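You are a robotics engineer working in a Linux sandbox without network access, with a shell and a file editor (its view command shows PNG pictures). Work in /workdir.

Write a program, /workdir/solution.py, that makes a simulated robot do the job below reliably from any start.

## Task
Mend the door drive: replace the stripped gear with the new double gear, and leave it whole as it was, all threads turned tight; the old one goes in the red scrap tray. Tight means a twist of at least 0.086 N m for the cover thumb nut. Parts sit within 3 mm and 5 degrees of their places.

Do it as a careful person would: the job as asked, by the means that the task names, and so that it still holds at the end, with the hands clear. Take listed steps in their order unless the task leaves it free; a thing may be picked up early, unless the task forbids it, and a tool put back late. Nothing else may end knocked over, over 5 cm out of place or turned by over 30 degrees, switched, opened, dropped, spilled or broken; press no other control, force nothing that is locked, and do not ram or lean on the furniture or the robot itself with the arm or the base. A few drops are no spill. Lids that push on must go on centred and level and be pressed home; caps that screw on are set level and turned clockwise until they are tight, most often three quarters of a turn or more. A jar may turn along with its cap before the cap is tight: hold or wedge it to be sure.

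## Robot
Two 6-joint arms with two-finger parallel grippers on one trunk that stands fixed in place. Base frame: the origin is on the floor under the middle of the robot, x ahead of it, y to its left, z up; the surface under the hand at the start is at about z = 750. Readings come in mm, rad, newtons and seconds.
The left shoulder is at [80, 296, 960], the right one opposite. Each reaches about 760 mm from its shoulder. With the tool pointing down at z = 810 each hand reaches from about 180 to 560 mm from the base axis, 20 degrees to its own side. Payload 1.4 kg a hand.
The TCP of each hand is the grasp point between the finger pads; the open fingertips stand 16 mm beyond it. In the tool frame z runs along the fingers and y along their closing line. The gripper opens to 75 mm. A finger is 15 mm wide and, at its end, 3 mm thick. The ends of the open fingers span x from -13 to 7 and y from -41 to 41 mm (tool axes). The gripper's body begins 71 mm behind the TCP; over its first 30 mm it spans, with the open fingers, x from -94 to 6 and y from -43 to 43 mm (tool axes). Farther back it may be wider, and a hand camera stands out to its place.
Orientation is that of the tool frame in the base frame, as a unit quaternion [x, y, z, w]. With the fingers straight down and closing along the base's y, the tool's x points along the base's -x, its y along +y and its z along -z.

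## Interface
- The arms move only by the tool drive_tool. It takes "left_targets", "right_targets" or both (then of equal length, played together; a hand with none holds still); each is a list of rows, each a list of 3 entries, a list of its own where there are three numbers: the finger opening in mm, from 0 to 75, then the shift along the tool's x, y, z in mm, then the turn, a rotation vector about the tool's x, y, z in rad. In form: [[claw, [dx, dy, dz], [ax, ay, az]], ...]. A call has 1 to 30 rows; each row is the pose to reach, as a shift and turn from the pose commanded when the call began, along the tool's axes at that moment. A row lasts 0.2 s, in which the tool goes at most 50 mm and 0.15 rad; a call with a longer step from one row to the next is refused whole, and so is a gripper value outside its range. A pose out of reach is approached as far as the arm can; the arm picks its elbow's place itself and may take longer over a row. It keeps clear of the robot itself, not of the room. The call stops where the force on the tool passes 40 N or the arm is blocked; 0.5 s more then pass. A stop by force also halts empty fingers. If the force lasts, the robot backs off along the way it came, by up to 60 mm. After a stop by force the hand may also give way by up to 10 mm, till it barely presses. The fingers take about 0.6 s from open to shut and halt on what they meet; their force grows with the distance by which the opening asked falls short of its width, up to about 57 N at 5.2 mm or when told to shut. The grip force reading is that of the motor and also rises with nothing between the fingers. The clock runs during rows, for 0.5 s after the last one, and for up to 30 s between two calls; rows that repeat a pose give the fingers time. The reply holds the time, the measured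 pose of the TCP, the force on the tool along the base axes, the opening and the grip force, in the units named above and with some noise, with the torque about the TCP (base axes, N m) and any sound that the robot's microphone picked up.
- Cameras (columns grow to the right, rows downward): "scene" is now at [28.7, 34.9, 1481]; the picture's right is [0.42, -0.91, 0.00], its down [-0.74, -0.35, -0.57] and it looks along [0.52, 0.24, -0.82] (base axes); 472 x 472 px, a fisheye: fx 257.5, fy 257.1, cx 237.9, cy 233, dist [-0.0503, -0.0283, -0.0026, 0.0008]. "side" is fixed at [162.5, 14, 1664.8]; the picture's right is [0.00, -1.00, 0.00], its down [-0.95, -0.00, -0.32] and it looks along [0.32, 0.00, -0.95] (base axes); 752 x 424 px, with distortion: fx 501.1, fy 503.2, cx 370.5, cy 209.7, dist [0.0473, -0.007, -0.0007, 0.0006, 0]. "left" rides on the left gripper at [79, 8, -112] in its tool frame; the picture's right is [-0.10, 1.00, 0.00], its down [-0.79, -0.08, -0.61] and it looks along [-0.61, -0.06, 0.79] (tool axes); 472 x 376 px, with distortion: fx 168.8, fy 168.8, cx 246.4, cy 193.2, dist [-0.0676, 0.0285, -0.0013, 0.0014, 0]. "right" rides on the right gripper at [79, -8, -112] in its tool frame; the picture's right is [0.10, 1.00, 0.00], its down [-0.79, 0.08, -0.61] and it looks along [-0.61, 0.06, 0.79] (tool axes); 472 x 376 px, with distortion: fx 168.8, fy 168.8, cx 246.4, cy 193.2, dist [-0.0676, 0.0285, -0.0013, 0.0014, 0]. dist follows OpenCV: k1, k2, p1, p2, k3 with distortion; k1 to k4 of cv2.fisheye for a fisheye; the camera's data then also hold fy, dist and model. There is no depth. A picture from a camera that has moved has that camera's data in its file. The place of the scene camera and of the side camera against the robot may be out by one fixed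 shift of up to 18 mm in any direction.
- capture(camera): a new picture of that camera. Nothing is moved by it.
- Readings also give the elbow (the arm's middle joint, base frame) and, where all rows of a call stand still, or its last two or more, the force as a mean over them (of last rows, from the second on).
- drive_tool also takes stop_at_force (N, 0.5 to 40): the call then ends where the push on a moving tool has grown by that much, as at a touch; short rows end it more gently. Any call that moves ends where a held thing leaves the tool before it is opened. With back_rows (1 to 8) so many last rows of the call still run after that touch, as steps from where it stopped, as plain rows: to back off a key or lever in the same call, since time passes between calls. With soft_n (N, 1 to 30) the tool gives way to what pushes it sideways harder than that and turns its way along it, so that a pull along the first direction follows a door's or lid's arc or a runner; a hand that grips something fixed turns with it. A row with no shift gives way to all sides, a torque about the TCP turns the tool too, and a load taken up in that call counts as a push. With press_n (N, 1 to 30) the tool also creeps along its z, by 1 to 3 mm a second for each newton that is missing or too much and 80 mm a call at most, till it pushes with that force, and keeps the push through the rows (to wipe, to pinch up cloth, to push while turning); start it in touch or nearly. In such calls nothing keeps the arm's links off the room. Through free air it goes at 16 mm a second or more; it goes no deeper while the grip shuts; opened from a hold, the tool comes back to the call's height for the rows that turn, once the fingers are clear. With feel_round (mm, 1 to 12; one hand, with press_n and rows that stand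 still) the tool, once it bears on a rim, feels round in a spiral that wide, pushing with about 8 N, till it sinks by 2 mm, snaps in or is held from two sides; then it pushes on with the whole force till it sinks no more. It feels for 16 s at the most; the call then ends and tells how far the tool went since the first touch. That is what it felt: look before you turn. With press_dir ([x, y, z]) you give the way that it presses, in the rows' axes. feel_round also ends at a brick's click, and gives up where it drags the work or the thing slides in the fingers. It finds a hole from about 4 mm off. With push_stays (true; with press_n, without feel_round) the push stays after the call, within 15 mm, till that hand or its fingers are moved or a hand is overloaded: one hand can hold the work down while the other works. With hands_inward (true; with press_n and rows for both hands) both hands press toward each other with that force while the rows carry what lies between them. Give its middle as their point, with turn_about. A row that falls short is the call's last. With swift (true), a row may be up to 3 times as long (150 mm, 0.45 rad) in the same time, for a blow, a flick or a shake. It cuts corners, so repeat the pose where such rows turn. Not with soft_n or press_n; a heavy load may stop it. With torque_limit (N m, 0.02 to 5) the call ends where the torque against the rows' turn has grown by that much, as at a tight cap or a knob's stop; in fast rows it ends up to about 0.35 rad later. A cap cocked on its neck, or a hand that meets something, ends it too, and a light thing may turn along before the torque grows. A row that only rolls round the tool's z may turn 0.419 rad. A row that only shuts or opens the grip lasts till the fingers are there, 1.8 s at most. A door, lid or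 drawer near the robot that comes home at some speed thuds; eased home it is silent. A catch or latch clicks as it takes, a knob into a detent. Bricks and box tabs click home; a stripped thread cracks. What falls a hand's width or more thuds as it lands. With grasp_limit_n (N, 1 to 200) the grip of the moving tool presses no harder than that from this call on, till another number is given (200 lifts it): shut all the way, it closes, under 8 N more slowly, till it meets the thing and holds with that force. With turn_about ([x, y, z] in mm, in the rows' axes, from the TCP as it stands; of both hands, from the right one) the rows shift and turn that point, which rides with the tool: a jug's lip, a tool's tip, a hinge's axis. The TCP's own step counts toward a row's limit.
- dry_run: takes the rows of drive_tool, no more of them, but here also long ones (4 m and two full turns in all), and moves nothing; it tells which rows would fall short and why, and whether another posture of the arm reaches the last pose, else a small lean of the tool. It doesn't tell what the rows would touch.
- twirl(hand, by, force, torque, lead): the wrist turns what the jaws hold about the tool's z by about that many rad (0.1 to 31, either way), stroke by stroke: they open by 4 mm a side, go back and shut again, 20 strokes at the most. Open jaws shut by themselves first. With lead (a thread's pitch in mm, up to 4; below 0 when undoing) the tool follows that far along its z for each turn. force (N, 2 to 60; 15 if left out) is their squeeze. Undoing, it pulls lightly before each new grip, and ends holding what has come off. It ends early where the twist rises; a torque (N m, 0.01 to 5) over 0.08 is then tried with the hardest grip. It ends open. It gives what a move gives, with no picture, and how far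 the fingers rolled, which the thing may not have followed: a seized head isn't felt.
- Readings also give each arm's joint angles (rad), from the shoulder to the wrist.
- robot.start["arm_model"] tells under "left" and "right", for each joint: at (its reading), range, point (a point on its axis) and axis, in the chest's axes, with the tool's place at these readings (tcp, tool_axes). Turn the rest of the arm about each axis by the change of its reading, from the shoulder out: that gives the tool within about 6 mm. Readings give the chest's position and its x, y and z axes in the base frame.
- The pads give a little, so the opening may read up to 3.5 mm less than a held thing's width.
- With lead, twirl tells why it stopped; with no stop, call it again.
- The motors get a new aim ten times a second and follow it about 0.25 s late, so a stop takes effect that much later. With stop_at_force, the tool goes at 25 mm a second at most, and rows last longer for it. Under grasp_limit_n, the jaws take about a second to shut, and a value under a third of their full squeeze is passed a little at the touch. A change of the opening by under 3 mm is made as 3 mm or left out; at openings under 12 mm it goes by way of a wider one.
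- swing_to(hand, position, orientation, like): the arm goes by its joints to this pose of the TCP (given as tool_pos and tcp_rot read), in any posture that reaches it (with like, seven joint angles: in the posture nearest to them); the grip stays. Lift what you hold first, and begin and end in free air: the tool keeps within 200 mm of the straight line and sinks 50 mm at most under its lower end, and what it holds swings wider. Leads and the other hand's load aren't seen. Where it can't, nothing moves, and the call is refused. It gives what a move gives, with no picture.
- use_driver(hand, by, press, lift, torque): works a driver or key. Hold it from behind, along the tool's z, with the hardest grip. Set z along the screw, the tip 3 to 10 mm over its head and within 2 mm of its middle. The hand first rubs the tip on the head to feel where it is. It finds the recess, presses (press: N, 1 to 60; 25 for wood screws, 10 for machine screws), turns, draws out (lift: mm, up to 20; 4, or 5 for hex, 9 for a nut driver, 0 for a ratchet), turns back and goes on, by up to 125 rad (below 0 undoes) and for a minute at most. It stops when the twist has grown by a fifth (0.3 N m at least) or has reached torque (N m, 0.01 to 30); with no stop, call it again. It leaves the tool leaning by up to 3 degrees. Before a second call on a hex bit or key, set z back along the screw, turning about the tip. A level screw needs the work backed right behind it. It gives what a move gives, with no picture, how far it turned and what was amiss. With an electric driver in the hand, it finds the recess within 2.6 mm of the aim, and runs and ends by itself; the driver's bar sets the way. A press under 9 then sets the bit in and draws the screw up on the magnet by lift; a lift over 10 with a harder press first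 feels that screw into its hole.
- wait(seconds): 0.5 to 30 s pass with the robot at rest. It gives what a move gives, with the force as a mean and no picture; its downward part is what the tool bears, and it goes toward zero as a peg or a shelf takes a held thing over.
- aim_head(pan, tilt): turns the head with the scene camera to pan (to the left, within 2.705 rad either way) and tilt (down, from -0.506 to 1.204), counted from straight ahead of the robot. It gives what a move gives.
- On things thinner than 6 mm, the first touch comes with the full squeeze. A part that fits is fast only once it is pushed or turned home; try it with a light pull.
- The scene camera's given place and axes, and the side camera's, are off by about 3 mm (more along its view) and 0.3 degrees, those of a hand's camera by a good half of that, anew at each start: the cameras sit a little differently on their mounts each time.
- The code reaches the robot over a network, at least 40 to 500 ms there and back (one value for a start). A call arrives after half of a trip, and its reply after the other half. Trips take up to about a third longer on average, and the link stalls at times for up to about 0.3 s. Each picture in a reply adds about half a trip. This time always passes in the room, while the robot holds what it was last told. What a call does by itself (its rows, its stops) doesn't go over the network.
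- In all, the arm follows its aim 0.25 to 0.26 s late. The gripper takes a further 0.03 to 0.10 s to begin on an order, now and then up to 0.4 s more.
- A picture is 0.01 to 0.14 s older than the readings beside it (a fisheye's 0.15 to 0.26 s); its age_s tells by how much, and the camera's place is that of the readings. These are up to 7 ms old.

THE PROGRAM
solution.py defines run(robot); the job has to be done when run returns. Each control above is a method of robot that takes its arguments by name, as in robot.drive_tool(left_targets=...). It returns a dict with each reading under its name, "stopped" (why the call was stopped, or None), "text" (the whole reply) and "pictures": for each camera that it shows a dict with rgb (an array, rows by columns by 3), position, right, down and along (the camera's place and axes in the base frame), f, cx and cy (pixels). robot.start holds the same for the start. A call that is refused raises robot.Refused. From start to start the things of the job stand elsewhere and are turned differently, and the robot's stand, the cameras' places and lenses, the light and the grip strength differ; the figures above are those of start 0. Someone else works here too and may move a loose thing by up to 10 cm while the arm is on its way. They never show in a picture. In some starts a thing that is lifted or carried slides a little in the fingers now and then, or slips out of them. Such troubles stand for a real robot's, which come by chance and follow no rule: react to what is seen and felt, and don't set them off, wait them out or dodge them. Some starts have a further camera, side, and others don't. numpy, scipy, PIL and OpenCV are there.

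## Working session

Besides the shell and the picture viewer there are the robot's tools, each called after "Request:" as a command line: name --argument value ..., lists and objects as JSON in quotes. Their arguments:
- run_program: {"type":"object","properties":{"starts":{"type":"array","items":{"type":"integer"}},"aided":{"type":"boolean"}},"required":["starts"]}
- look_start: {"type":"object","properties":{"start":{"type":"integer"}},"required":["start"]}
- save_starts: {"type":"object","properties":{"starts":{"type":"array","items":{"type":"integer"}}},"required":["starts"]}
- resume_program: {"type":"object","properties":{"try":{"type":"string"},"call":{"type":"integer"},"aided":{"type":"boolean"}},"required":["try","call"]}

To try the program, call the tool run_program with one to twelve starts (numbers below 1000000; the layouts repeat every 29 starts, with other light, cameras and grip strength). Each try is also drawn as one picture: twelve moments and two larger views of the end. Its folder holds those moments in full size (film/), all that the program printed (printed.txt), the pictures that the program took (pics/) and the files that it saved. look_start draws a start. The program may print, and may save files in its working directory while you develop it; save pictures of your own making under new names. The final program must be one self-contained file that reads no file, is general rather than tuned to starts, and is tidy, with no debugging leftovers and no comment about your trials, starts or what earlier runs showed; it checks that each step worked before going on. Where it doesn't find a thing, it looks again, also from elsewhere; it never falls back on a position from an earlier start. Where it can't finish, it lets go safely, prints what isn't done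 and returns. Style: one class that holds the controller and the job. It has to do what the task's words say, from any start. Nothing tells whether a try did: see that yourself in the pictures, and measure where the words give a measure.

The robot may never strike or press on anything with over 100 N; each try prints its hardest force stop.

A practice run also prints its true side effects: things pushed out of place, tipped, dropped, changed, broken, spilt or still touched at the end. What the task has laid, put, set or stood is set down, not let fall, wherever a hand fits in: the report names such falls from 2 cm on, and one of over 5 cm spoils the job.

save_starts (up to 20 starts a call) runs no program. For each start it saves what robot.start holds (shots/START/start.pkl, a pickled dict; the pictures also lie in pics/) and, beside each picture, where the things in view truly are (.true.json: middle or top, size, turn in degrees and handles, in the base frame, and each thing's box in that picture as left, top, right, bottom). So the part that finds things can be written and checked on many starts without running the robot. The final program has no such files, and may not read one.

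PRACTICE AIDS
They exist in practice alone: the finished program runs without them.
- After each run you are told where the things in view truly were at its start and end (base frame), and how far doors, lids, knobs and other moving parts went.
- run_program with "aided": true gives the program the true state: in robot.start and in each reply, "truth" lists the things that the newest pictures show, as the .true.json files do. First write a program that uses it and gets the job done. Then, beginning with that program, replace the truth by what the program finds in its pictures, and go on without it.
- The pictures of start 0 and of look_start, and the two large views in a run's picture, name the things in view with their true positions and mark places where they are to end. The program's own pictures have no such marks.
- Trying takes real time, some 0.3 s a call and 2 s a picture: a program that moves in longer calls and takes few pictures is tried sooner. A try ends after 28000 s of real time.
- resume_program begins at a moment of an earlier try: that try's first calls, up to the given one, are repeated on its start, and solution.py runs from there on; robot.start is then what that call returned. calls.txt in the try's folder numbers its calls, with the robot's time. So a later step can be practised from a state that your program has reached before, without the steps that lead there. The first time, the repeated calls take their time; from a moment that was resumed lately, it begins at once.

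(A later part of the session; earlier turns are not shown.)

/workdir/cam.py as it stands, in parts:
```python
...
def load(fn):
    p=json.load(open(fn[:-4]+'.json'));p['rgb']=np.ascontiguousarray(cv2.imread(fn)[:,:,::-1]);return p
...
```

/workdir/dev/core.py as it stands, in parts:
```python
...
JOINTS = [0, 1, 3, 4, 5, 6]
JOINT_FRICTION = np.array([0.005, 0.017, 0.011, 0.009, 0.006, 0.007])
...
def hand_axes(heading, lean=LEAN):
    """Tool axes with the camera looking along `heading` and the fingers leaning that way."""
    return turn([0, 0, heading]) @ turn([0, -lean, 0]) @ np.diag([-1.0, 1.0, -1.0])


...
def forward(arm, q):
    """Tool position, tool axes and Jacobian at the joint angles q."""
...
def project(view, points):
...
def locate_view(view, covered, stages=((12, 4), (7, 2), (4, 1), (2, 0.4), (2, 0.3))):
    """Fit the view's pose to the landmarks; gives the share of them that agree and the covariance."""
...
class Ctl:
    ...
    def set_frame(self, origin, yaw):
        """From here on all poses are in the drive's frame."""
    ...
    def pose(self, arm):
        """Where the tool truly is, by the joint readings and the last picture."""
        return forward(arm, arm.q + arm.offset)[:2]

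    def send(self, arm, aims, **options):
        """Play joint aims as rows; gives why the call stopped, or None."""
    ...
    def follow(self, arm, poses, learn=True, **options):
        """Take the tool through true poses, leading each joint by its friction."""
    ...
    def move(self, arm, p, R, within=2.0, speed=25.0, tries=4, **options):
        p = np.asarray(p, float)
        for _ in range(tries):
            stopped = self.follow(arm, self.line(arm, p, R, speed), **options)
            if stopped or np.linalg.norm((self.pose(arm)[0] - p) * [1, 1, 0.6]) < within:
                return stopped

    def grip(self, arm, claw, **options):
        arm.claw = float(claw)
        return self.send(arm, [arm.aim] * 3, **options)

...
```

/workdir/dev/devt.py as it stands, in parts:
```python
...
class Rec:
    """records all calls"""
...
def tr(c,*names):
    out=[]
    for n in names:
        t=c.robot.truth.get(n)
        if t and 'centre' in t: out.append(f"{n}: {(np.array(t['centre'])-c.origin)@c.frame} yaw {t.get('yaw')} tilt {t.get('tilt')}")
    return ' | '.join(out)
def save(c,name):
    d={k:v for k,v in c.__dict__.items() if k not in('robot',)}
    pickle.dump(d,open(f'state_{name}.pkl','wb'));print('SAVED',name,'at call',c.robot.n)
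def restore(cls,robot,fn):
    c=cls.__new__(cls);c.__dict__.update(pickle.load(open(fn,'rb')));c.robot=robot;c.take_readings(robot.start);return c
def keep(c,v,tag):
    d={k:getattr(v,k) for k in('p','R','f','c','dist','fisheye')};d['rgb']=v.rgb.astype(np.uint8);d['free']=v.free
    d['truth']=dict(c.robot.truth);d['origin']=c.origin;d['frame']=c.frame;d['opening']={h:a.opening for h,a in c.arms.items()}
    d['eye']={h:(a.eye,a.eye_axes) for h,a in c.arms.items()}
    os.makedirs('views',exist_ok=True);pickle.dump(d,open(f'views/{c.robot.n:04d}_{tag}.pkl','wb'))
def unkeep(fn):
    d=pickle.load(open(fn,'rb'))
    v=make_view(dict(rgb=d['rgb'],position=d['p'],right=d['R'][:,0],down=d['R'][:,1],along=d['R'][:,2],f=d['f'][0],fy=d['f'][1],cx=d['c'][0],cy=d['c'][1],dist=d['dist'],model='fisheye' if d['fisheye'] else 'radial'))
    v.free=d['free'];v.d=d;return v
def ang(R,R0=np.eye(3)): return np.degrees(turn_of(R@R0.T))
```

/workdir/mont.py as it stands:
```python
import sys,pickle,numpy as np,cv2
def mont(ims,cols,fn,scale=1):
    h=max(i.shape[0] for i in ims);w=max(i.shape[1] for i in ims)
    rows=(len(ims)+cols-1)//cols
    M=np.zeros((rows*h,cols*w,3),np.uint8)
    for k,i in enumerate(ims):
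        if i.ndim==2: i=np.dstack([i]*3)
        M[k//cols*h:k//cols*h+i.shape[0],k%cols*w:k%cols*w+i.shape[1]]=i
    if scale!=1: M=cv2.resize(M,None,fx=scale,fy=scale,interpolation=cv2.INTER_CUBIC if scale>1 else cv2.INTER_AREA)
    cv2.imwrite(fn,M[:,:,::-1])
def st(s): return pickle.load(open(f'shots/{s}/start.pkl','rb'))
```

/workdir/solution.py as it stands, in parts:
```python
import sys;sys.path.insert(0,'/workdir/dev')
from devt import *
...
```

```bash
cd /workdir; cat $(ls -d runs/* | tail -1)/printed.txt
```

```text
3 a at [-13.91   2.38 137.17] surprise [-13.41   2.18  -2.63] [-2.1   2.28 -3.28] share 0.80 sd [0.53 0.51 0.51] open 74.9 0.1 cover thumb nut: [ 0.  0. 73.] yaw -90.0 tilt 0
radial 57.304313446608504
8 b at [ -7.56  -1.66 106.56] surprise [-1.44 -0.17 -1.02] [ 0.06  0.12 -0.12] share 0.75 sd [0.58 0.51 0.45] open 36.0 0.2 cover thumb nut: [ 0.  0. 73.] yaw -90.0 tilt 0
13 b at [ -2.76   0.44 101.  ] surprise [ 1.16 -0.79  0.52] [ 0.03  0.03 -0.05] share 0.70 sd [0.54 0.48 0.44] open 36.0 0.0 cover thumb nut: [ 0.  0. 73.] yaw -90.0 tilt 0
SAVED above at call 13
18 c at [-2.51  1.03 84.98] surprise [ 0.47 -0.3   1.15] [ 0.02 -0.   -0.03] share 0.65 sd [0.69 0.46 0.45] open 36.0 0.0 cover thumb nut: [ 0.  0. 73.] yaw -90.0 tilt 0
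target [-3.86  1.19 84.87]
20 grip at [-3.33 -0.51 85.01] surprise [-0.46  0.35 -0.18] [-0.11  0.04  0.11] share 0.69 sd [0.6  0.42 0.41] open 16.8 31.2 cover thumb nut: [ 0.  0. 73.] yaw -90.0 tilt 0
target [ 0.12 -4.03 84.87] [-5.8, 3.3, -0.5] [0.0, -0.07, -0.05]
22 turned at [ 1.04 -3.25 85.54] surprise [ 5.26 -2.9   0.25] [ 0.71 -0.31  0.09] share 0.60 sd [0.51 0.8  0.69] open 16.8 31.1 cover thumb nut: [ 0.  0. 74.] yaw 18.0 tilt 0
SAVED t0 at call 22
24 open at [ 1.91 -4.4  85.51] surprise [ 0.36 -0.16 -0.03] [-0.07 -0.04 -0.12] share 0.57 sd [0.52 0.83 0.73] open 33.9 0.0 cover thumb nut: [ 0.  0. 74.] yaw 18.0 tilt 0
26 back at [-11.53   5.88  85.36] surprise [-6.33  3.85  0.14] [-0.09  0.35  0.24] share 0.67 sd [0.7  0.5  0.48] open 33.9 0.0 cover thumb nut: [ 0.  0. 74.] yaw 18.0 tilt 0
31 grip at [-4.67  0.39 84.72] surprise [-0.74  0.89 -0.45] [-0.49 -0.08  0.05] share 0.64 sd [0.62 0.45 0.42] open 16.8 31.1 cover thumb nut: [ 0.  0. 74.] yaw 19.0 tilt 0
target [ 0.12 -4.03 84.87] [-2.2, 2.7, 1.4] [0.0, -0.14, -0.09]
33 turned at [-5.53 -0.38 85.43] surprise [0. 0. 0.] [0. 0. 0.] share 0.39 sd [0.71 1.37 0.97] open 16.8 30.4 cover thumb nut: [ 0.  0. 74.] yaw 128.0 tilt 0
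SAVED t1 at call 33
35 open at [-4.81 -1.91 85.49] surprise [0. 0. 0.] [0. 0. 0.] share 0.45 sd [0.51 1.14 0.99] open 33.9 0.2 cover thumb nut: [ 0.  0. 74.] yaw 128.0 tilt 0
37 back at [-0.69 -2.98 85.2 ] surprise [ 0.47 -1.23  0.23] [ 0.26 -0.07 -0.07] share 0.66 sd [0.6  0.43 0.42] open 33.9 0.1 cover thumb nut: [ 0.  0. 74.] yaw 128.0 tilt 0
43 grip at [-1.01 -0.73 84.69] surprise [ 2.83 -0.53 -0.23] [-0.3  -0.11 -0.38] share 0.64 sd [0.61 0.43 0.41] open 16.8 31.0 cover thumb nut: [ 0.  0. 74.] yaw 127.0 tilt 0
target [ 0.12 -4.03 84.87] [-3.8, 4.4, 0.7] [-0.06, -0.09, -0.09]
45 turned at [ 1.22 -1.08 85.78] surprise [ 5.38 -3.18  0.56] [-0.19 -0.33 -0.88] share 0.45 sd [0.52 1.11 0.95] open 16.8 31.2 cover thumb nut: [ 0.  0. 74.] yaw -124.0 tilt 0
SAVED t2 at call 45
47 open at [ 1.36 -2.54 85.53] surprise [ 0.5   0.1  -0.24] [0.94 0.04 1.05] share 0.56 sd [0.51 0.82 0.71] open 33.9 0.0 cover thumb nut: [ 0.  0. 74.] yaw -124.0 tilt 0
49 back at [-19.74   1.95  85.8 ] surprise [-8.27  4.32  0.53] [-0.04  0.21  0.26] share 0.68 sd [0.7  0.54 0.48] open 33.9 0.0 cover thumb nut: [ 0.  0. 74.] yaw -124.0 tilt 0
55 grip at [-2.02 -0.42 84.77] surprise [ 1.79 -0.63 -2.07] [-0.55 -0.12 -0.17] share 0.67 sd [0.59 0.42 0.4 ] open 16.8 30.9 cover thumb nut: [ 0.  0. 74.] yaw -123.0 tilt 0
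target [ 0.12 -4.03 84.87] [-2.2, 3.1, 1.4] [-0.1, -0.05, -0.1]
57 turned at [ 0.34 -1.89 85.62] surprise [ 4.34 -2.9   1.52] [ 0.85 -0.32  0.1 ] share 0.54 sd [0.5  0.8  0.69] open 16.8 31.2 cover thumb nut: [ 0.  0. 74.] yaw -14.0 tilt 0
SAVED t3 at call 57
```

```bash
cd /workdir; cat > dev/show.py <<'E'
import sys,glob;sys.path.insert(0,'/workdir/dev');sys.path.insert(0,'/workdir')
from devt import *
from mont import mont
def seg(a,b,n=30): return np.linspace(a,b,n)
def rect(x0,x1,y0,y1,z): return [seg([x0,y0,z],[x1,y0,z]),seg([x1,y0,z],[x1,y1,z]),seg([x1,y1,z],[x0,y1,z]),seg([x0,y1,z],[x0,y0,z])]
def circ(c,r,n=40):
    a=np.linspace(0,2*np.pi,n);return np.array(c)+np.c_[r*np.cos(a),r*np.sin(a),0*a]
def big(v,sc,gamma=1): return cv2.resize((255*(v.rgb/255)**gamma).astype(np.uint8),None,fx=sc,fy=sc,interpolation=cv2.INTER_CUBIC)
def draw(v,lines,sc=3,col=(255,0,255),im=None,gamma=1):
    if im is None: im=big(v,sc,gamma)
    for L in lines:
        u=project(v,L);u=u[np.abs(u).max(1)<1500]
        if len(u)>1: cv2.polylines(im,[np.round(((u+.5)*sc-.5)*16).astype(np.int32)],False,col,1,cv2.LINE_AA,4)
    return im
def dots(im,e,sc,col):
    for p in e: cv2.circle(im,tuple(np.round(((p+.5)*sc-.5)*16).astype(int)),20,col,-1,cv2.LINE_AA,4)
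def label(im,t): im=np.ascontiguousarray(im);cv2.putText(im,t,(4,16),0,.5,(255,255,0),1,cv2.LINE_AA);return im
def vf(run,n): return glob.glob(f'/workdir/runs/{run}/views/{n:04d}_*')[0]
E
cat > an3.py <<'E'
import sys;sys.path.insert(0,'dev')
from show import *
ims=[]
for n in [20,22,33,45]:
    v=unkeep(vf('005_start3',n));s,cov=locate_view(v,True)
    im=draw(v,rect(-300,300,-158,98,0)+rect(-86,86,-42,42,3)+rect(-68,68,-27,27,67)+[circ([0,0,80],9)],2)
    P,e,nn,r=v.dbg;dots(im,e[abs(r)<.8],2,(255,255,0));dots(im,e[abs(r)>=.8],2,(255,0,0));ims.append(label(im[:560],f'{n} {s:.2f}'))
mont(ims,2,'v/a.png')
log=pickle.load(open('runs/005_start3/log.pkl','rb'))
for i,(k,a,r) in enumerate(log):
    if k=='drive_tool' and 'left_targets' in a: print(i+1,len(a['left_targets']),np.array(a['left_targets'][-1][1]),np.array(r['left_tool_pos']),np.array(r['left_joint angles'])[JOINTS]*1000,r['time_s'])
E
python3 an3.py
```

```text
2 24 [-162.51 -104.87   95.09] [465.2  40.5 897.8] [ 569.  857.  913. 1234. 1351. -984.] 8.0
4 5 [-6.06 -2.69 19.75] [462.2  32.6 869.2] [  600.   838.  1061.  1117.  1365. -1204.] 9.8
5 2 [ 1.21 -3.34  9.33] [461.   32.8 869.2] [  600.   840.  1059.  1122.  1363. -1208.] 10.8
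6 2 [ 2.34  5.61 -1.69] [465.6  32.  870.8] [  595.   845.  1042.  1121.  1361. -1204.] 11.8
7 2 [-3.68 -6.07 -9.17] [460.   34.2 868.1] [  600.   840.  1065.  1122.  1368. -1203.] 12.8
9 2 [ 0.7   1.91 19.94] [462.5  30.1 865. ] [  604.   841.  1073.  1093.  1365. -1201.] 13.9
10 2 [3.07 2.22 0.74] [463.3  30.9 860.8] [  600.   850.  1073.  1089.  1363. -1199.] 14.8
11 2 [ -6.86   0.09 -13.56] [462.5  30.  862.7] [  602.   848.  1070.  1094.  1363. -1204.] 15.8
12 2 [2.06 2.44 0.22] [462.8  30.5 862.3] [  600.   848.  1070.  1094.  1360. -1201.] 16.8
14 2 [11.91 -3.83 28.46] [465.7  29.9 845.9] [  599.   859.  1117.  1025.  1360. -1203.] 17.9
15 2 [ -3.38   0.85 -14.43] [463.7  31.3 847. ] [  599.   857.  1117.  1037.  1360. -1203.] 18.9
16 2 [-0.43  1.18  0.09] [463.3  31.1 847.1] [  599.   857.  1115.  1038.  1361. -1201.] 19.9
17 2 [ 4.8  -4.5  13.86] [463.4  30.9 845.3] [  600.   859.  1119.  1033.  1361. -1201.] 20.8
19 3 [0. 0. 0.] [461.5  31.3 845.4] [  600.   859.  1119.  1040.  1361. -1201.] 22.9
21 18 [-8.45  1.17 -0.25] [464.8  28.2 846.3] [ 579.  822. 1187.  880. 1698.  656.] 27.2
23 3 [0. 0. 0.] [463.8  27.7 846.3] [ 579.  822. 1187.  881. 1691.  658.] 28.7
25 18 [-4.22  9.07  1.41] [467.8  38.1 845.4] [  583.   867.  1103.  1052.  1360. -1213.] 33.1
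27 2 [-11.63  -1.48  -9.87] [464.7  31.5 846.8] [  595.   866.  1101.  1049.  1356. -1208.] 34.2
28 2 [-0.76 -1.31  1.59] [463.6  30.8 846.6] [  597.   860.  1110.  1042.  1356. -1206.] 35.2
29 2 [ 5.14 -4.12 14.7 ] [463.4  30.6 845.2] [  599.   862.  1112.  1040.  1358. -1208.] 36.1
30 3 [0. 0. 0.] [461.   30.7 845.2] [  600.   859.  1119.  1042.  1353. -1211.] 38.1
32 18 [-5.35  3.12 -3.31] [463.2  27.6 846.5] [ 583.  819. 1194.  878. 1698.  654.] 42.4
34 3 [0. 0. 0.] [461.7  26.9 846.5] [ 583.  820. 1192.  883. 1693.  661.] 44.0
36 19 [1.13 2.6  0.18] [458.6  27.3 845.5] [  607.   848.  1138.  1025.  1349. -1204.] 48.6
38 2 [ 7.83  4.64 -1.56] [461.2  30.1 845.7] [  602.   859.  1119.  1040.  1354. -1210.] 49.8
39 2 [0.19 1.94 0.41] [462.5  29.5 845.2] [  602.   866.  1107.  1044.  1356. -1204.] 50.8
40 2 [ -1.57   0.48 -10.84] [464.2  28.  846.9] [  604.   860.  1112.  1033.  1361. -1204.] 51.7
41 2 [ 4.99 -8.66 14.98] [464.1  28.6 845.2] [  600.   860.  1117.  1028.  1356. -1204.] 52.7
42 3 [0. 0. 0.] [461.6  30.3 845.2] [  600.   859.  1119.  1038.  1354. -1201.] 54.7
44 18 [-4.98  3.75 -3.41] [467.6  29.4 846.4] [ 576.  824. 1187.  873. 1700.  654.] 59.0
46 3 [0. 0. 0.] [466.   29.8 846.3] [ 574.  824. 1187.  878. 1695.  654.] 60.6
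48 18 [-3.03  7.05  1.25] [463.8  45.8 845. ] [  579.   860.  1115.  1068.  1375. -1213.] 65.1
50 2 [-13.16   1.13   3.67] [464.6  32.4 845.4] [  595.   869.  1101.  1047.  1361. -1204.] 66.2
51 2 [ -5.12  -0.44 -10.54] [463.8  31.  846.1] [  599.   859.  1115.  1037.  1358. -1211.] 67.2
52 2 [ 2.94 -3.72 12.21] [463.2  28.9 845.2] [  602.   867.  1103.  1044.  1356. -1208.] 68.2
53 2 [  2.61   4.16 -12.3 ] [464.9  29.8 846.1] [  597.   866.  1101.  1044.  1354. -1208.] 69.1
54 3 [0. 0. 0.] [461.7  29.8 846.5] [  597.   862.  1108.  1047.  1342. -1204.] 71.1
56 18 [ 0.72 -2.25  9.62] [466.   27.9 846.5] [ 581.  819. 1194.  867. 1700.  649.] 75.4
```

View /workdir/v/a.png

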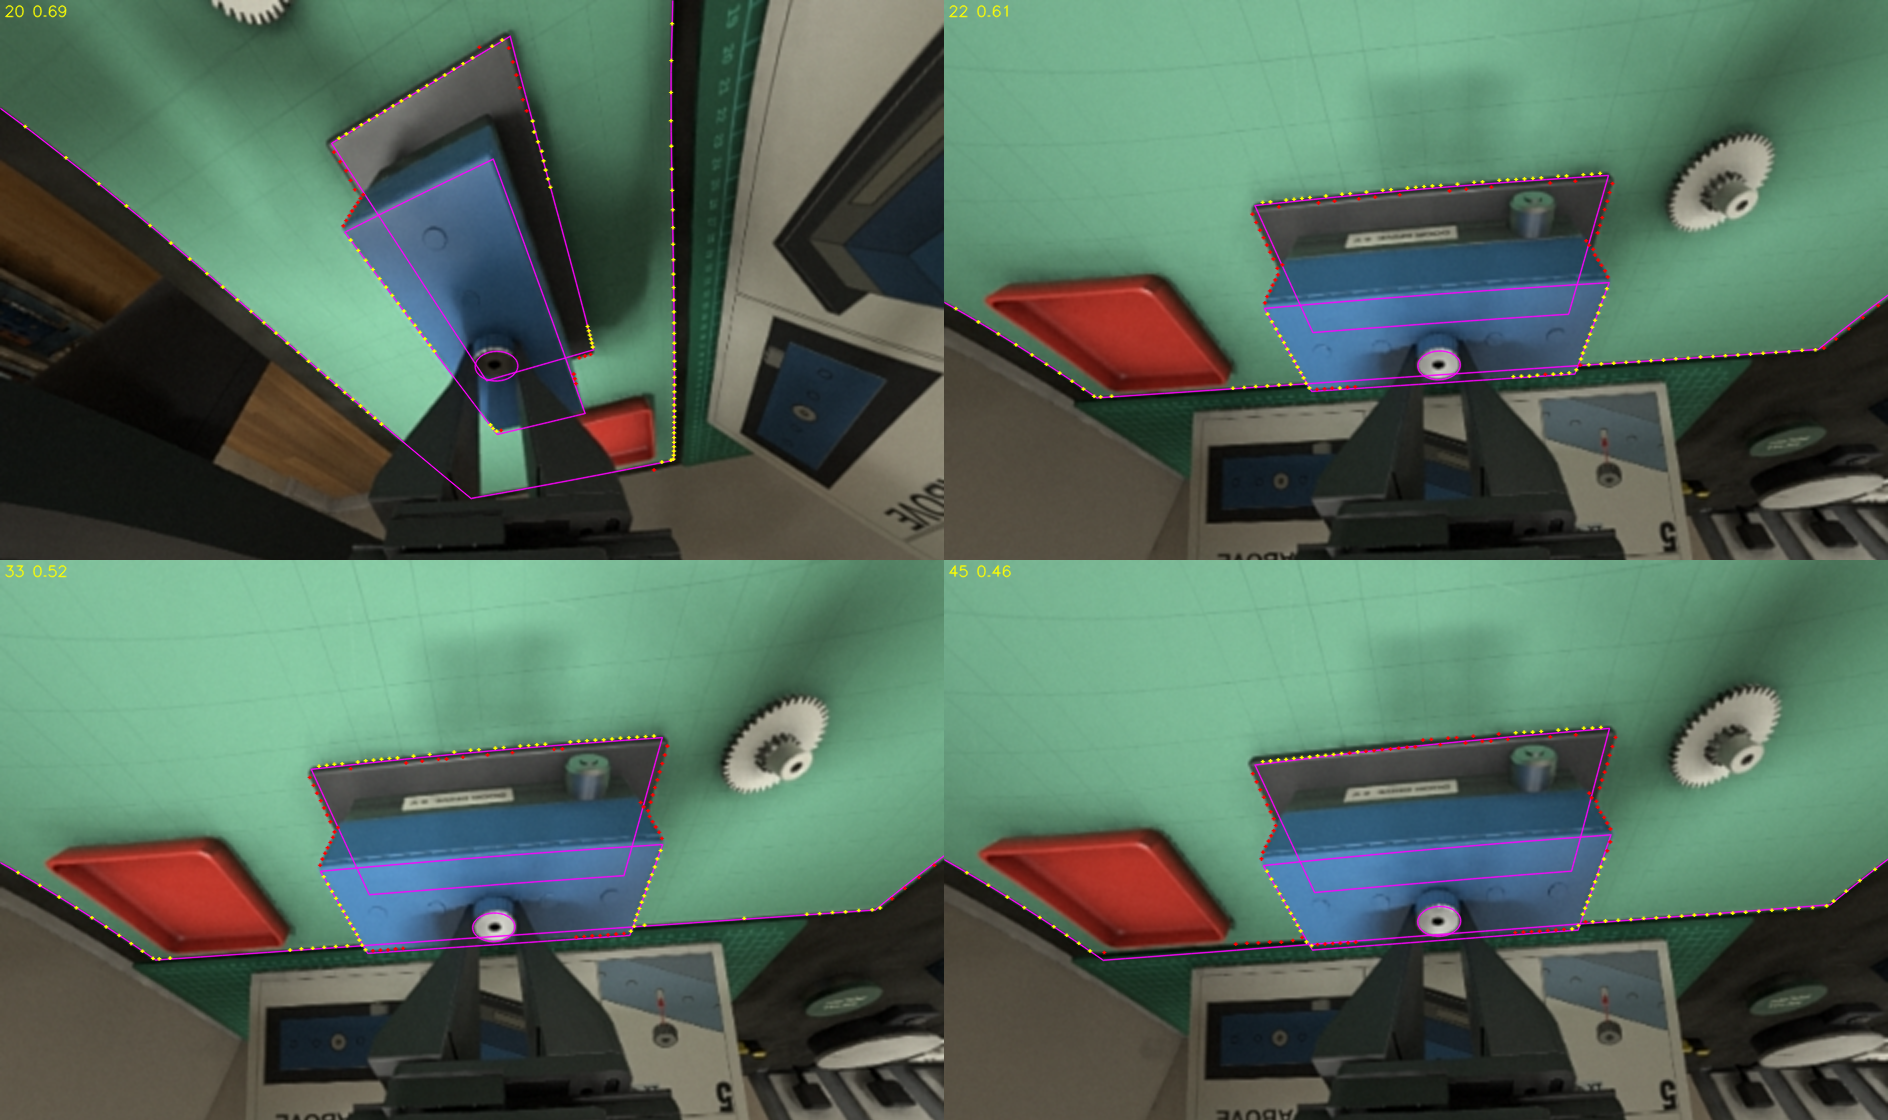

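```bash
cd /workdir; cat > solution.py <<'E'
import sys;sys.path.insert(0,'/workdir/dev')
from devt import *
def run(robot):
    robot=Rec(robot);c=Ctl(robot);L=c.arms['left'];Rr=c.arms['right']
    c.move(Rr,[230,-360,960],hand_axes(0,0.1),within=20,speed=40)
    t=robot.truth['door drive'];c.set_frame([t['centre'][0],t['centre'][1],758],np.radians(t['yaw']))
    c.move(L,[0,0,125],hand_axes(0,0.26),within=5)
    mid=L.q.copy();out=[]
    def step(a,tag,n=1):
        c.send(L,[a]*n if np.ndim(a)==1 else list(a));out.append((tag,L.aim.copy(),L.q.copy(),L.read[0].copy(),np.array(c.reply['left_joint angles'])[JOINTS]))
    step(mid,'mid')
    for j,d in [(0,.002),(1,.004),(2,.003),(3,.003),(4,.003)]:
        for k in [2,3,4,5,6,7,8,9,10,9,8,7,6,5,4,3,2,1,0,-1,-2,-3,-4,-5,-6,-7,-8,-4,-2,0]:
            a=mid.copy();a[j]+=k*d;step(a,f'j{j}')
    rng=np.random.default_rng(0)
    for k in range(14):
        tgt=mid+rng.uniform(-.012,.012,6)
        amps=np.linspace(1.7,0.4,12)*(-1)**np.arange(12)
        step([tgt+a*JOINT_FRICTION for a in amps]+[tgt],'dither')
    pickle.dump((L,out),open('log.pkl','wb'))
E
cat > an4.py <<'E'
import sys,glob;sys.path.insert(0,'dev')
from devt import *
np.set_printoptions(precision=1,floatmode='fixed')
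L,out=pickle.load(open(sys.argv[1]+'/log.pkl','rb'))
mid=out[0][1];p0=out[0][3];pp=p0
for tag,a,q,p,jr in out:
    if tag[0]=='j':
        j=int(tag[1]);Jm=forward(L,q)[2][:3,j]
        if 'last' not in dir() or last!=tag: acc=(q-mid)[j]*1000-(p-pp)@Jm/(Jm@Jm)*1000;print();print(tag,end=': ')
        acc+=(p-pp)@Jm/(Jm@Jm)*1000;last=tag
        print(f'{(a-mid)[j]*1000:.0f}>{acc:.1f}',end=' ')
    else: print('\n',tag,(q-a)*1000,p-forward(L,a)[0],end='')
    pp=p
E
```

```text
(no output)
```

Request:
run_program --starts '[3]' --aided true

```text
start 3: the program ran to its end; ended at 171 s after 167 calls; force stops 0; side effects: none; picture: runs/006_start3/film.png
truly, at the start (base frame, mm): double gear middle [433.0, 180.0, 770.0], turned -63.0 degrees; drive cover middle [465.0, 40.0, 808.0], turned -90.0 degrees; cover thumb nut middle [465.0, 40.0, 831.0], turned -90.0 degrees; red scrap tray top [497.0, -165.0, 762.0], turned -90.0 degrees; door drive middle [465.0, 40.0, 796.0], turned -90.0 degrees; drive board middle [435.0, 40.0, 754.0], turned -90.0 degrees; scrap tray middle [497.0, -165.0, 767.0], turned -90.0 degrees; drive leaflet middle [690.0, 20.0, 886.0], turned -90.0 degrees
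truly, at the end (base frame, mm): double gear middle [433.0, 180.0, 770.0], turned -63.0 degrees; drive cover middle [465.0, 40.0, 808.0], turned -90.0 degrees; cover thumb nut middle [465.0, 40.0, 831.0], turned -90.0 degrees; red scrap tray top [497.0, -165.0, 762.0], turned -90.0 degrees; door drive middle [465.0, 40.0, 796.0], turned -90.0 degrees; drive board middle [435.0, 40.0, 754.0], turned -90.0 degrees; drive leaflet middle [690.0, 20.0, 886.0], turned -90.0 degrees; scrap tray middle [497.0, -165.0, 767.0], turned -90.0 degrees; craft mat middle [800.0, 0.0, 751.0], turned -90.0 degrees; circuit board middle [765.0, -247.0, 755.0], turned -98.0 degrees; polish tin lid middle [700.0, 405.0, 766.0], turned -90.0 degrees; polish tin middle [700.0, 405.0, 759.0], turned -90.0 degrees
```

```bash
cd /workdir; python3 an4.py $(ls -d runs/* | tail -1)
```

```text
 mid [ 0.8 -1.4  0.4 -3.5  1.3  1.2] [0.6 0.6 0.6]
j0: 4>1.8 6>4.5 8>4.5 10>5.0 12>5.8 14>8.8 16>10.8 18>14.4 20>14.5 18>14.5 16>14.0 14>13.4 12>12.9 10>13.2 8>9.2 6>8.8 4>8.4 2>8.4 0>6.6 -2>3.5 -4>2.4 -6>1.5 -8>-2.2 -10>-3.5 -12>-4.8 -14>-6.7 -16>-8.6 -8>-6.0 -4>-2.7 0>-2.3 
j1: 8>1.9 12>2.2 16>7.2 20>7.8 24>9.8 28>13.5 32>17.3 36>19.5 40>22.3 36>22.1 32>22.0 28>21.8 24>22.6 20>23.0 16>19.8 12>20.2 8>18.8 4>17.9 0>17.2 -4>13.9 -8>12.8 -12>4.8 -16>4.2 -20>-0.7 -24>-7.9 -28>-7.1 -32>-10.8 -16>-9.9 -8>-10.1 0>-8.5 
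j2: 6>15.4 9>20.6 12>26.8 15>34.9 18>34.2 21>35.1 24>39.7 27>40.2 30>43.7 27>45.8 24>38.8 21>38.9 18>37.9 15>36.7 12>34.7 9>27.1 6>27.0 3>24.4 0>23.2 -3>15.9 -6>16.4 -9>15.6 -12>6.8 -15>-0.2 -18>1.3 -21>0.3 -24>-2.6 -12>-0.3 -6>11.0 0>25.2 
j3: 6>-5.3 9>2.0 12>1.2 15>6.6 18>5.7 21>8.5 24>8.2 27>13.1 30>13.0 27>13.0 24>16.1 21>15.0 18>10.2 15>9.5 12>5.7 9>5.5 6>-5.7 3>-5.2 0>-4.6 -3>-16.4 -6>-15.0 -9>-15.5 -12>-15.5 -15>-24.9 -18>-24.6 -21>-24.3 -24>-33.8 -12>-24.5 -6>-12.9 0>-3.2 
j4: 6>8.7 9>11.8 12>12.9 15>16.8 18>16.1 21>19.2 24>24.4 27>26.4 30>30.5 27>29.6 24>26.0 21>26.5 18>24.2 15>29.7 12>23.5 9>20.2 6>20.4 3>17.2 0>14.6 -3>11.3 -6>11.3 -9>8.3 -12>1.2 -15>-2.3 -18>-2.3 -21>-6.2 -24>-9.6 -12>-7.0 -6>-0.3 0>8.2 
 dither [  0.8  -7.1  20.7 -13.6   2.5   2.2] [-0.7 -1.1 -2.0]
 dither [  3.3 -13.6  24.1 -10.8   4.0   1.0] [-0.5 -2.5  0.1]
 dither [  1.0 -10.4  25.2 -11.3   4.7   1.5] [-1.8 -2.2 -1.7]
 dither [  3.0 -14.2  21.2 -11.4   4.7  -0.3] [-0.2 -1.5  1.1]
 dither [  1.6 -13.1  30.6 -13.7   1.9   3.4] [-1.5 -3.2 -1.8]
 dither [  0.7  -9.8  24.1 -12.9   2.7   0.1] [-1.2 -1.7 -1.7]
 dither [  3.4 -12.1  24.3 -12.4   1.8  -0.4] [-0.0 -2.5 -0.6]
 dither [  2.8 -11.2  29.8 -17.3   4.0  -2.5] [-0.7 -2.2 -2.5]
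 dither [  1.0 -10.7  16.3  -4.2   1.6  -1.6] [-1.0 -1.9  0.7]
 dither [  2.0  -5.6  21.9 -12.5   5.9   1.6] [-1.1 -1.7 -3.0]
 dither [-0.2 -7.5 23.0 -8.7  3.5  2.9] [-2.2 -2.3 -2.5]
 dither [ 3.4 -4.1 19.4 -5.0  5.2 -2.7] [-1.1 -3.1 -3.1]
 dither [  1.9  -9.8  27.1 -15.4   7.2   3.9] [-1.5 -1.9 -2.4]
 dither [  2.8  -9.7  26.8 -11.4   5.8   3.7] [-1.5 -3.0 -2.4]
```

```bash
cd /workdir; cat > an5.py <<'E'
import sys,glob;sys.path.insert(0,'dev')
from devt import *
np.set_printoptions(precision=1,floatmode='fixed')
L,out=pickle.load(open(sys.argv[1]+'/log.pkl','rb'))
mid=out[0][1];p0=out[0][3];pp=p0
for tag,a,q,p,jr in out:
    if tag in('j1','j2','j3'):
        j=int(tag[1])
        print(tag,f'{(a-mid)[j]*1000:4.0f}',np.round((jr-out[0][4])*1000).astype(int),p-pp,(p-forward(L,jr)[0]))
    pp=p
E
python3 an5.py runs/006_start3
```

```text
j1    8 [-3  0  3  0  0  2] [-0.8  0.2 -0.7] [-0.5  0.5 -0.2]
j1   12 [-3  0  3 -2  0  2] [ 0.8  0.0 -0.2] [ 0.1  0.1 -0.4]
j1   16 [-3  4  7  3 -1  0] [-1.5 -1.7 -2.0] [-0.2  0.5  0.5]
j1   20 [-2  4  7  1  0  0] [ 0.3  0.0 -0.3] [-0.4  0.3  0.2]
j1   24 [-2  6  7  0 -1  2] [ 0.7 -0.1 -1.0] [0.1 0.3 0.1]
j1   28 [-3 13  2  3 -1  0] [-0.7  0.6 -1.8] [-0.2  0.6  0.3]
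j1   32 [-2 16  2  3 -1  0] [ 0.4 -0.8 -1.7] [-0.0  0.3 -0.0]
j1   36 [-2 18  5 -2 -1  0] [ 0.1  0.3 -1.1] [-0.1  0.3  0.5]
j1   40 [-3 20  5 -2 -1  0] [-0.4  0.0 -1.3] [-0.0  0.2  0.1]
j1   36 [-3 20  5 -2 -1  0] [-0.1  0.0  0.1] [-0.1  0.2  0.2]
j1   32 [-3 20  5  0 -1  0] [-0.2 -0.3  0.1] [-0.0  0.3  0.3]
j1   28 [-2 20  5  0 -1  0] [ 0.3 -0.1  0.1] [-0.1  0.5  0.4]
j1   24 [-2 20  7 -4  0  0] [ 0.4  0.5 -0.5] [0.1 0.5 0.4]
j1   20 [-3 20  7  0  0  0] [-0.7 -0.7  0.0] [0.4 0.4 0.5]
j1   16 [-3 20  3  1  0  0] [0.2 0.5 1.4] [0.2 0.2 0.8]
j1   12 [-2 20  3  0  0  0] [ 0.5 -0.3 -0.2] [ 0.1 -0.0  0.6]
j1    8 [-5 18  2  3 -1  0] [-0.8  0.5  0.7] [0.6 0.0 0.2]
j1    4 [-2 18  0  1  2  2] [1.1 0.1 0.3] [ 0.3 -0.1 -0.1]
j1    0 [-2 18  0  0  0  0] [0.1 0.2 0.3] [ 0.0 -0.0  0.2]
j1   -4 [-2 14  2  1  0  2] [ 0.0 -0.2  1.6] [0.2 0.2 0.5]
j1   -8 [-2 13  2  1  0  0] [0.1 0.1 0.5] [0.3 0.2 0.6]
j1  -12 [-2 -1 12 -7  0  2] [0.1 0.5 3.7] [0.1 0.2 0.3]
j1  -16 [-2 -3 14 -6  0  0] [-0.3 -0.6  0.4] [0.1 0.1 0.4]
j1  -20 [-2 -3  5  1  0  0] [0.1 0.6 2.2] [-0.1  0.2  0.3]
j1  -24 [ -2 -17  17  -9   0   2] [0.7 0.4 3.3] [0.3 0.3 0.2]
j1  -28 [ -2 -17  19  -7   0   2] [-0.7 -0.9 -0.2] [0.2 0.2 0.5]
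j1  -32 [ -2 -19  12  -2   0   0] [0.1 0.4 1.7] [-0.1 -0.1 -0.5]
j1  -16 [ -2 -17  12  -4   2   2] [ 0.5  0.3 -0.5] [ 0.5 -0.1 -0.1]
j1   -8 [ -2 -17  12  -4   0   2] [ 0.2 -0.2  0.1] [ 0.4 -0.2 -0.0]
j1    0 [ -2 -15  14  -6   0   2] [-0.4 -0.1 -0.7] [ 0.1 -0.1  0.7]
j2    6 [ -2 -15  16  -4   0   2] [-0.1 -0.6 -1.1] [0.5 0.1 0.2]
j2    9 [ -2 -14  21  -6   0   2] [-0.6 -1.0 -1.5] [ 0.4 -0.2  0.4]
j2   12 [ -3 -14  28  -7   0   0] [-1.6 -0.5 -1.9] [0.0 0.3 0.3]
j2   15 [  0 -14  37 -11   0   2] [ 0.3 -1.9 -2.7] [-0.2  0.3 -0.1]
j2   18 [ -2 -14  37 -11   0   0] [-0.2  0.4  0.1] [0.4 0.1 0.0]
j2   21 [ -2 -14  37 -11   0   0] [-0.3 -0.2 -0.1] [ 0.1 -0.1 -0.1]
j2   24 [  0 -12  42 -13   0   2] [ 0.0 -0.9 -1.6] [-0.2  0.4  0.5]
j2   27 [ -2 -14  42 -13   0   2] [-0.3  0.0 -0.1] [ 0.2 -0.2 -0.5]
j2   30 [ -2 -14  45 -13   0   2] [-0.5 -0.5 -1.1] [ 0.1 -0.1 -0.8]
j2   27 [ -2 -14  47 -11   0   2] [-0.5 -1.1  0.1] [ 0.2 -0.3 -0.2]
j2   24 [ -2 -12  35  -4   0   0] [0.5 1.3 2.2] [ 0.0 -0.1 -0.1]
j2   21 [  0 -10  37 -11   0   2] [ 1.2  0.6 -1.2] [-0.1  0.2  0.1]
j2   18 [ -2 -12  35  -7   0   0] [-0.5 -0.1  0.9] [ 0.3 -0.3 -0.4]
j2   15 [ -2 -10  33  -7   0   2] [0.1 0.4 0.2] [ 0.3 -0.1  0.2]
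j2   12 [ -2 -12  31  -6   0   2] [0.1 0.2 0.8] [ 0.1 -0.2 -0.5]
j2    9 [ -2 -12  23  -4   0   0] [1.1 1.2 2.3] [ 0.4 -0.4 -0.2]
j2    6 [  0 -12  23  -4   0   2] [ 0.3  0.2 -0.3] [-0.1  0.4 -0.5]
j2    3 [ -2 -12  21  -4   0   0] [-0.2  0.4  1.1] [ 0.2 -0.2  0.1]
j2    0 [  0 -12  21  -4   0   2] [0.4 0.1 0.3] [-0.2  0.5  0.4]
j2   -3 [  0 -12  14  -9   0   2] [1.7 2.0 1.2] [-0.1 -0.0 -0.3]
j2   -6 [ -2 -12  14  -7   0   0] [-0.5  0.0  0.0] [ 0.5 -0.2 -0.3]
j2   -9 [ -2 -12  14  -9   0   2] [0.1 0.2 0.2] [ 0.3 -0.4 -0.1]
j2  -12 [ -2 -12   5  -4   0   0] [0.8 1.5 2.8] [0.6 0.2 0.4]
j2  -15 [ -2 -12  -4  -4   0   2] [0.7 1.5 1.9] [ 0.1 -0.1 -0.1]
j2  -18 [  0 -12  -2  -4   0   2] [ 0.2 -0.4 -0.5] [-0.2  0.4 -0.1]
j2  -21 [  0 -12  -4  -4   0   2] [0.1 0.2 0.3] [-0.4  0.2 -0.3]
j2  -24 [  0 -12  -5  -4   0   2] [0.2 0.5 0.9] [-0.3  0.5  0.3]
j2  -12 [  0 -12  -2  -7   0   2] [ 0.2 -0.4 -0.9] [-0.1  0.1  0.2]
j2   -6 [ -2 -10   9  -9   0   2] [-1.6 -1.4 -3.7] [0.4 0.2 0.3]
j2    0 [ -2 -10  23 -11   0   0] [-2.4 -2.6 -3.8] [-0.4  0.1  0.1]
j3    6 [ -2 -10  21  -7   0   2] [ 0.3 -0.6  1.0] [ 0.1 -0.0  0.7]
j3    9 [  0 -10  17   3   0   2] [-0.5 -1.8  0.5] [-0.4 -0.1  0.2]
j3   12 [ -2 -10  17   3   0   2] [0.0 0.2 0.2] [ 0.4 -0.4  0.4]
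j3   15 [  0 -10  17  10   0   2] [-0.4 -1.3 -0.3] [0.1 0.2 0.1]
j3   18 [  0 -10  16  10   0   2] [0.1 0.2 0.5] [0.1 0.2 0.4]
j3   21 [  0 -10  16  12   0   2] [-0.2 -0.7 -0.4] [ 0.1 -0.0 -0.0]
j3   24 [  0 -10  16  12   0   2] [-0.5  0.4  0.2] [-0.4  0.4  0.2]
j3   27 [ -2 -10  19  14   0   0] [-0.8 -0.9 -1.0] [ 0.3 -0.1 -0.0]
j3   30 [ -2 -10  19  14   0   0] [-0.1  0.1  0.4] [0.2 0.0 0.4]
j3   27 [ -2 -10  19  14   0   0] [ 0.0  0.0 -0.1] [0.2 0.0 0.3]
j3   24 [ -2 -10  21  17   0   2] [ 0.0 -0.9 -0.2] [0.9 0.2 0.6]
j3   21 [  0 -10  19  15   0   2] [0.2 0.2 0.1] [-0.3  0.1  0.2]
j3   18 [  0 -12  16  15   0   0] [0.4 1.1 1.3] [-0.3  0.4 -0.2]
j3   15 [  0 -10  14  17   0   2] [ 0.5 -0.1 -0.1] [0.2 0.5 0.1]
j3   12 [  0 -10  10  15   0   2] [0.7 0.6 1.3] [ 0.1 -0.2  0.4]
j3    9 [  0 -10  10  15   0   2] [-0.2  0.2 -0.1] [-0.1  0.0  0.3]
j3    6 [  0 -10  12   1   0   2] [ 1.4  2.4 -0.8] [-0.2 -0.1 -0.1]
j3    3 [  0 -10  14   1   0   2] [ 0.1 -0.2 -0.2] [0.1 0.2 0.2]
j3    0 [  0 -10  16   0   0   2] [-0.1 -0.1 -0.2] [0.2 0.3 0.5]
j3   -3 [  0 -10  14 -11   0   2] [ 1.5  2.5 -0.1] [-0.1  0.1 -0.2]
j3   -6 [  0 -10  16 -11   0   2] [ 0.0 -0.4 -0.3] [0.2 0.1 0.0]
j3   -9 [  0 -10  16 -13   0   2] [-0.1  0.2  0.1] [-0.1 -0.1  0.1]
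j3  -12 [  0 -10  16 -13   0   2] [0.0 0.0 0.0] [-0.1 -0.1  0.1]
j3  -15 [  0 -10  14 -20   0   2] [1.1 2.0 0.4] [-0.2  0.0 -0.1]
j3  -18 [  0 -10  16 -20   0   2] [ 0.2 -0.2 -0.1] [0.2 0.2 0.3]
j3  -21 [  0 -10  16 -20   0   2] [-0.1  0.0 -0.1] [0.1 0.2 0.2]
j3  -24 [  0 -10  14 -28   2   2] [1.3 1.9 0.3] [ 0.4 -0.1 -0.2]
j3  -12 [  2 -10  21 -27   0   2] [-0.9 -2.0 -1.8] [-0.5  0.3 -0.1]
j3   -6 [  0 -10  24 -18   0   2] [-1.5 -2.4 -0.9] [ 0.4 -0.2 -0.1]
j3    0 [ -2 -10  23  -7   0   0] [-2.1 -1.5  0.4] [ 0.4 -0.2  0.2]
```

```bash
cd /workdir; cat > solution.py <<'E'
import sys;sys.path.insert(0,'/workdir/dev')
from devt import *
def run(robot):
    robot=Rec(robot);c=restore(Ctl,robot,'/workdir/runs/005_start3/state_t3.pkl');L=c.arms['left'];Rr=c.arms['right']
    def look(tag,**k):
        a=c.pose(L);v=c.look(L,**k);b=c.pose(L);keep(c,v,tag)
        print(robot.n,tag,'at',b[0],'surprise',b[0]-a[0],ang(b[1],a[1]),'share %.2f'%v.share,'open',L.opening,tr(c,'cover thumb nut'));return v
    lean=np.radians(12)
    base=L.points[0];rad=np.arctan2(-base[1],-base[0])
    G=np.array([-2,0,10.]);N=np.array([0,0,75.5])
    def at(h,dz=0): R=hand_axes(h,lean);return N+[0,0,dz]-R@G,R
    h0,h1=rad-1.3,rad+0.6
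    off1=L.offset.copy();off0=None
    for k in range(16):
        z0=c.pose(L)[0][2]
        p,R=c.pose(L);c.follow(L,[(p+[0,0,3],R),(p+[0,0,6],R)],learn=False);print('pull',c.pose(L)[0]-p,c.reply['left_contact_force'],tr(c,'cover thumb nut'))
        if c.pose(L)[0][2]-z0>3:
            look('pulled');
            if robot.truth['cover thumb nut']['centre'][2]-758>N[2]+0.5: break
        c.follow(L,[(p,R)],learn=False)
        N[2]=robot.truth['cover thumb nut']['centre'][2]-758+2
        c.grip(L,38);L.lead=np.array([-JOINT_FRICTION,JOINT_FRICTION])*.8
        if off0 is not None: L.offset=off0
        c.follow(L,[at(h) for h in np.linspace(h1,h0,15)[1:]]);look('back');c.move(L,*at(h0),within=1.5,tries=2);off0=L.offset.copy()
        c.grip(L,0,grasp_limit_n=30)
        c.follow(L,[at(h) for h in np.linspace(h0,h1,15)[1:]],learn=False);L.offset=off1
        save(c,f'u{k}')
    save(c,'off')
E
```

```text
(no output)
```

Request:
resume_program --try "005_start3" --call 57 --aided true

```text
start 3: the program ran to its end; ended at 391 s after 137 calls; force stops 0; side effects: gt nut is still touched; picture: runs/007_start3/film.png
truly, at the start (base frame, mm): double gear middle [433.0, 180.0, 770.0], turned -63.0 degrees; drive cover middle [465.0, 40.0, 808.0], turned -90.0 degrees; cover thumb nut middle [465.0, 40.0, 831.0], turned -90.0 degrees; red scrap tray top [497.0, -165.0, 762.0], turned -90.0 degrees; door drive middle [465.0, 40.0, 796.0], turned -90.0 degrees; drive board middle [435.0, 40.0, 754.0], turned -90.0 degrees; scrap tray middle [497.0, -165.0, 767.0], turned -90.0 degrees; drive leaflet middle [690.0, 20.0, 886.0], turned -90.0 degrees
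truly, at the end (base frame, mm): double gear middle [433.0, 180.0, 770.0], turned -63.0 degrees; drive cover middle [463.0, 39.0, 808.0], turned -90.0 degrees; cover thumb nut middle [464.0, 39.0, 836.0], turned -70.0 degrees; red scrap tray top [497.0, -165.0, 762.0], turned -90.0 degrees; door drive middle [464.0, 39.0, 796.0], turned -90.0 degrees; drive board middle [435.0, 40.0, 754.0], turned -90.0 degrees; drive leaflet middle [690.0, 20.0, 886.0], turned -90.0 degrees; scrap tray middle [497.0, -165.0, 767.0], turned -90.0 degrees; craft mat middle [800.0, 0.0, 751.0], turned -90.0 degrees; circuit board middle [765.0, -247.0, 755.0], turned -98.0 degrees; polish tin lid middle [700.0, 405.0, 766.0], turned -90.0 degrees; polish tin middle [700.0, 405.0, 759.0], turned -90.0 degrees; board plug middle [797.0, -244.0, 756.0], turned -90.0 degrees; console board middle [610.0, 45.0, 435.0], turned -90.0 degrees
 [ 0.1  -0.38  0.09] [ 0.03  0.14 -0.03] share 0.65 open 38.1 cover thumb nut: [ 0.  0. 76.] yaw -71.0 tilt 0
SAVED u6 at call 60
pull [-0.1   0.08  1.49] [-0.9, 2.4, -4.6] cover thumb nut: [ 0.  0. 76.] yaw 38.0 tilt 0
65 back at [-4.24  0.3  87.38] surprise [-0.2   0.03  0.08] [-0.04  0.    0.05] share 0.66 open 38.1 cover thumb nut: [ 0.  0. 76.] yaw 38.0 tilt 0
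SAVED u7 at call 69
pull [-0.19  0.22  1.28] [-1.7, 1.8, -3.0] cover thumb nut: [-0. -1. 76.] yaw 146.0 tilt 0
74 back at [-3.64  0.06 86.69] surprise [ 0.59 -0.37 -0.07] [ 0.02  0.09 -0.1 ] share 0.66 open 38.1 cover thumb nut: [-0. -1. 76.] yaw 147.0 tilt 0
SAVED u8 at call 78
pull [-0.02 -0.25  1.14] [-7.0, 5.6, -7.0] cover thumb nut: [-0. -1. 77.] yaw -105.0 tilt 0
83 back at [-4.99  2.45 87.9 ] surprise [-0.29  1.63 -0.22] [-0.27 -0.21  0.02] share 0.68 open 38.1 cover thumb nut: [-0. -1. 77.] yaw -105.0 tilt 0
SAVED u9 at call 87
pull [0.11 0.2  1.37] [-1.4, 1.5, -3.8] cover thumb nut: [-0. -1. 77.] yaw 3.0 tilt 0
92 back at [-4.52  0.15 88.14] surprise [-0.   -0.45 -0.23] [-0.04  0.05 -0.09] share 0.69 open 38.1 cover thumb nut: [-0. -1. 77.] yaw 3.0 tilt 0
SAVED u10 at call 95
pull [-0.4   0.07  1.41] [-5.1, 4.0, -5.4] cover thumb nut: [-0. -1. 77.] yaw 110.0 tilt 0
100 back at [-4.52  0.8  88.82] surprise [-0.48  0.04  0.12] [-0.1   0.04  0.1 ] share 0.71 open 38.1 cover thumb nut: [-0. -1. 77.] yaw 110.0 tilt 0
SAVED u11 at call 104
pull [-0.3  -0.02  1.11] [-3.3, 3.5, -3.7] cover thumb nut: [ 1. -1. 77.] yaw -141.0 tilt 0
109 back at [-2.52  0.64 88.14] surprise [ 1.65  0.18 -0.17] [ 0.13 -0.05  0.02] share 0.68 open 38.5 cover thumb nut: [ 1. -1. 77.] yaw -141.0 tilt 0
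SAVED u12 at call 112
pull [-0.59  0.07  1.41] [-5.1, 3.2, -6.5] cover thumb nut: [ 1. -1. 78.] yaw -34.0 tilt 0
117 back at [-3.86  0.81 89.2 ] surprise [ 0.09 -0.33 -0.28] [-0.02  0.11  0.01] share 0.73 open 38.1 cover thumb nut: [ 1. -1. 78.] yaw -33.0 tilt 0
SAVED u13 at call 121
pull [0.09 0.48 1.28] [0.8, -0.1, -2.5] cover thumb nut: [ 1. -1. 78.] yaw 74.0 tilt 0
126 back at [-3.8   1.24 89.1 ] surprise [ 0.05 -0.19  0.23] [-0.03 -0.12  0.01] share 0.73 open 38.1 cover thumb nut: [ 1. -1. 78.] yaw 74.0 tilt 0
SAVED u14 at call 129
pull [-0.02  0.18  1.41] [-1.2, 1.1, -4.5] cover thumb nut: [ 1. -1. 78.] yaw -178.0 tilt 0
134 back at [-3.83  2.05 89.69] surprise [-0.19  0.43  0.2 ] [ 0.1  -0.05  0.03] share 0.66 open 38.1 cover thumb nut: [ 1. -1. 78.] yaw -178.0 tilt 0
SAVED u15 at call 137
SAVED off at call 137
```

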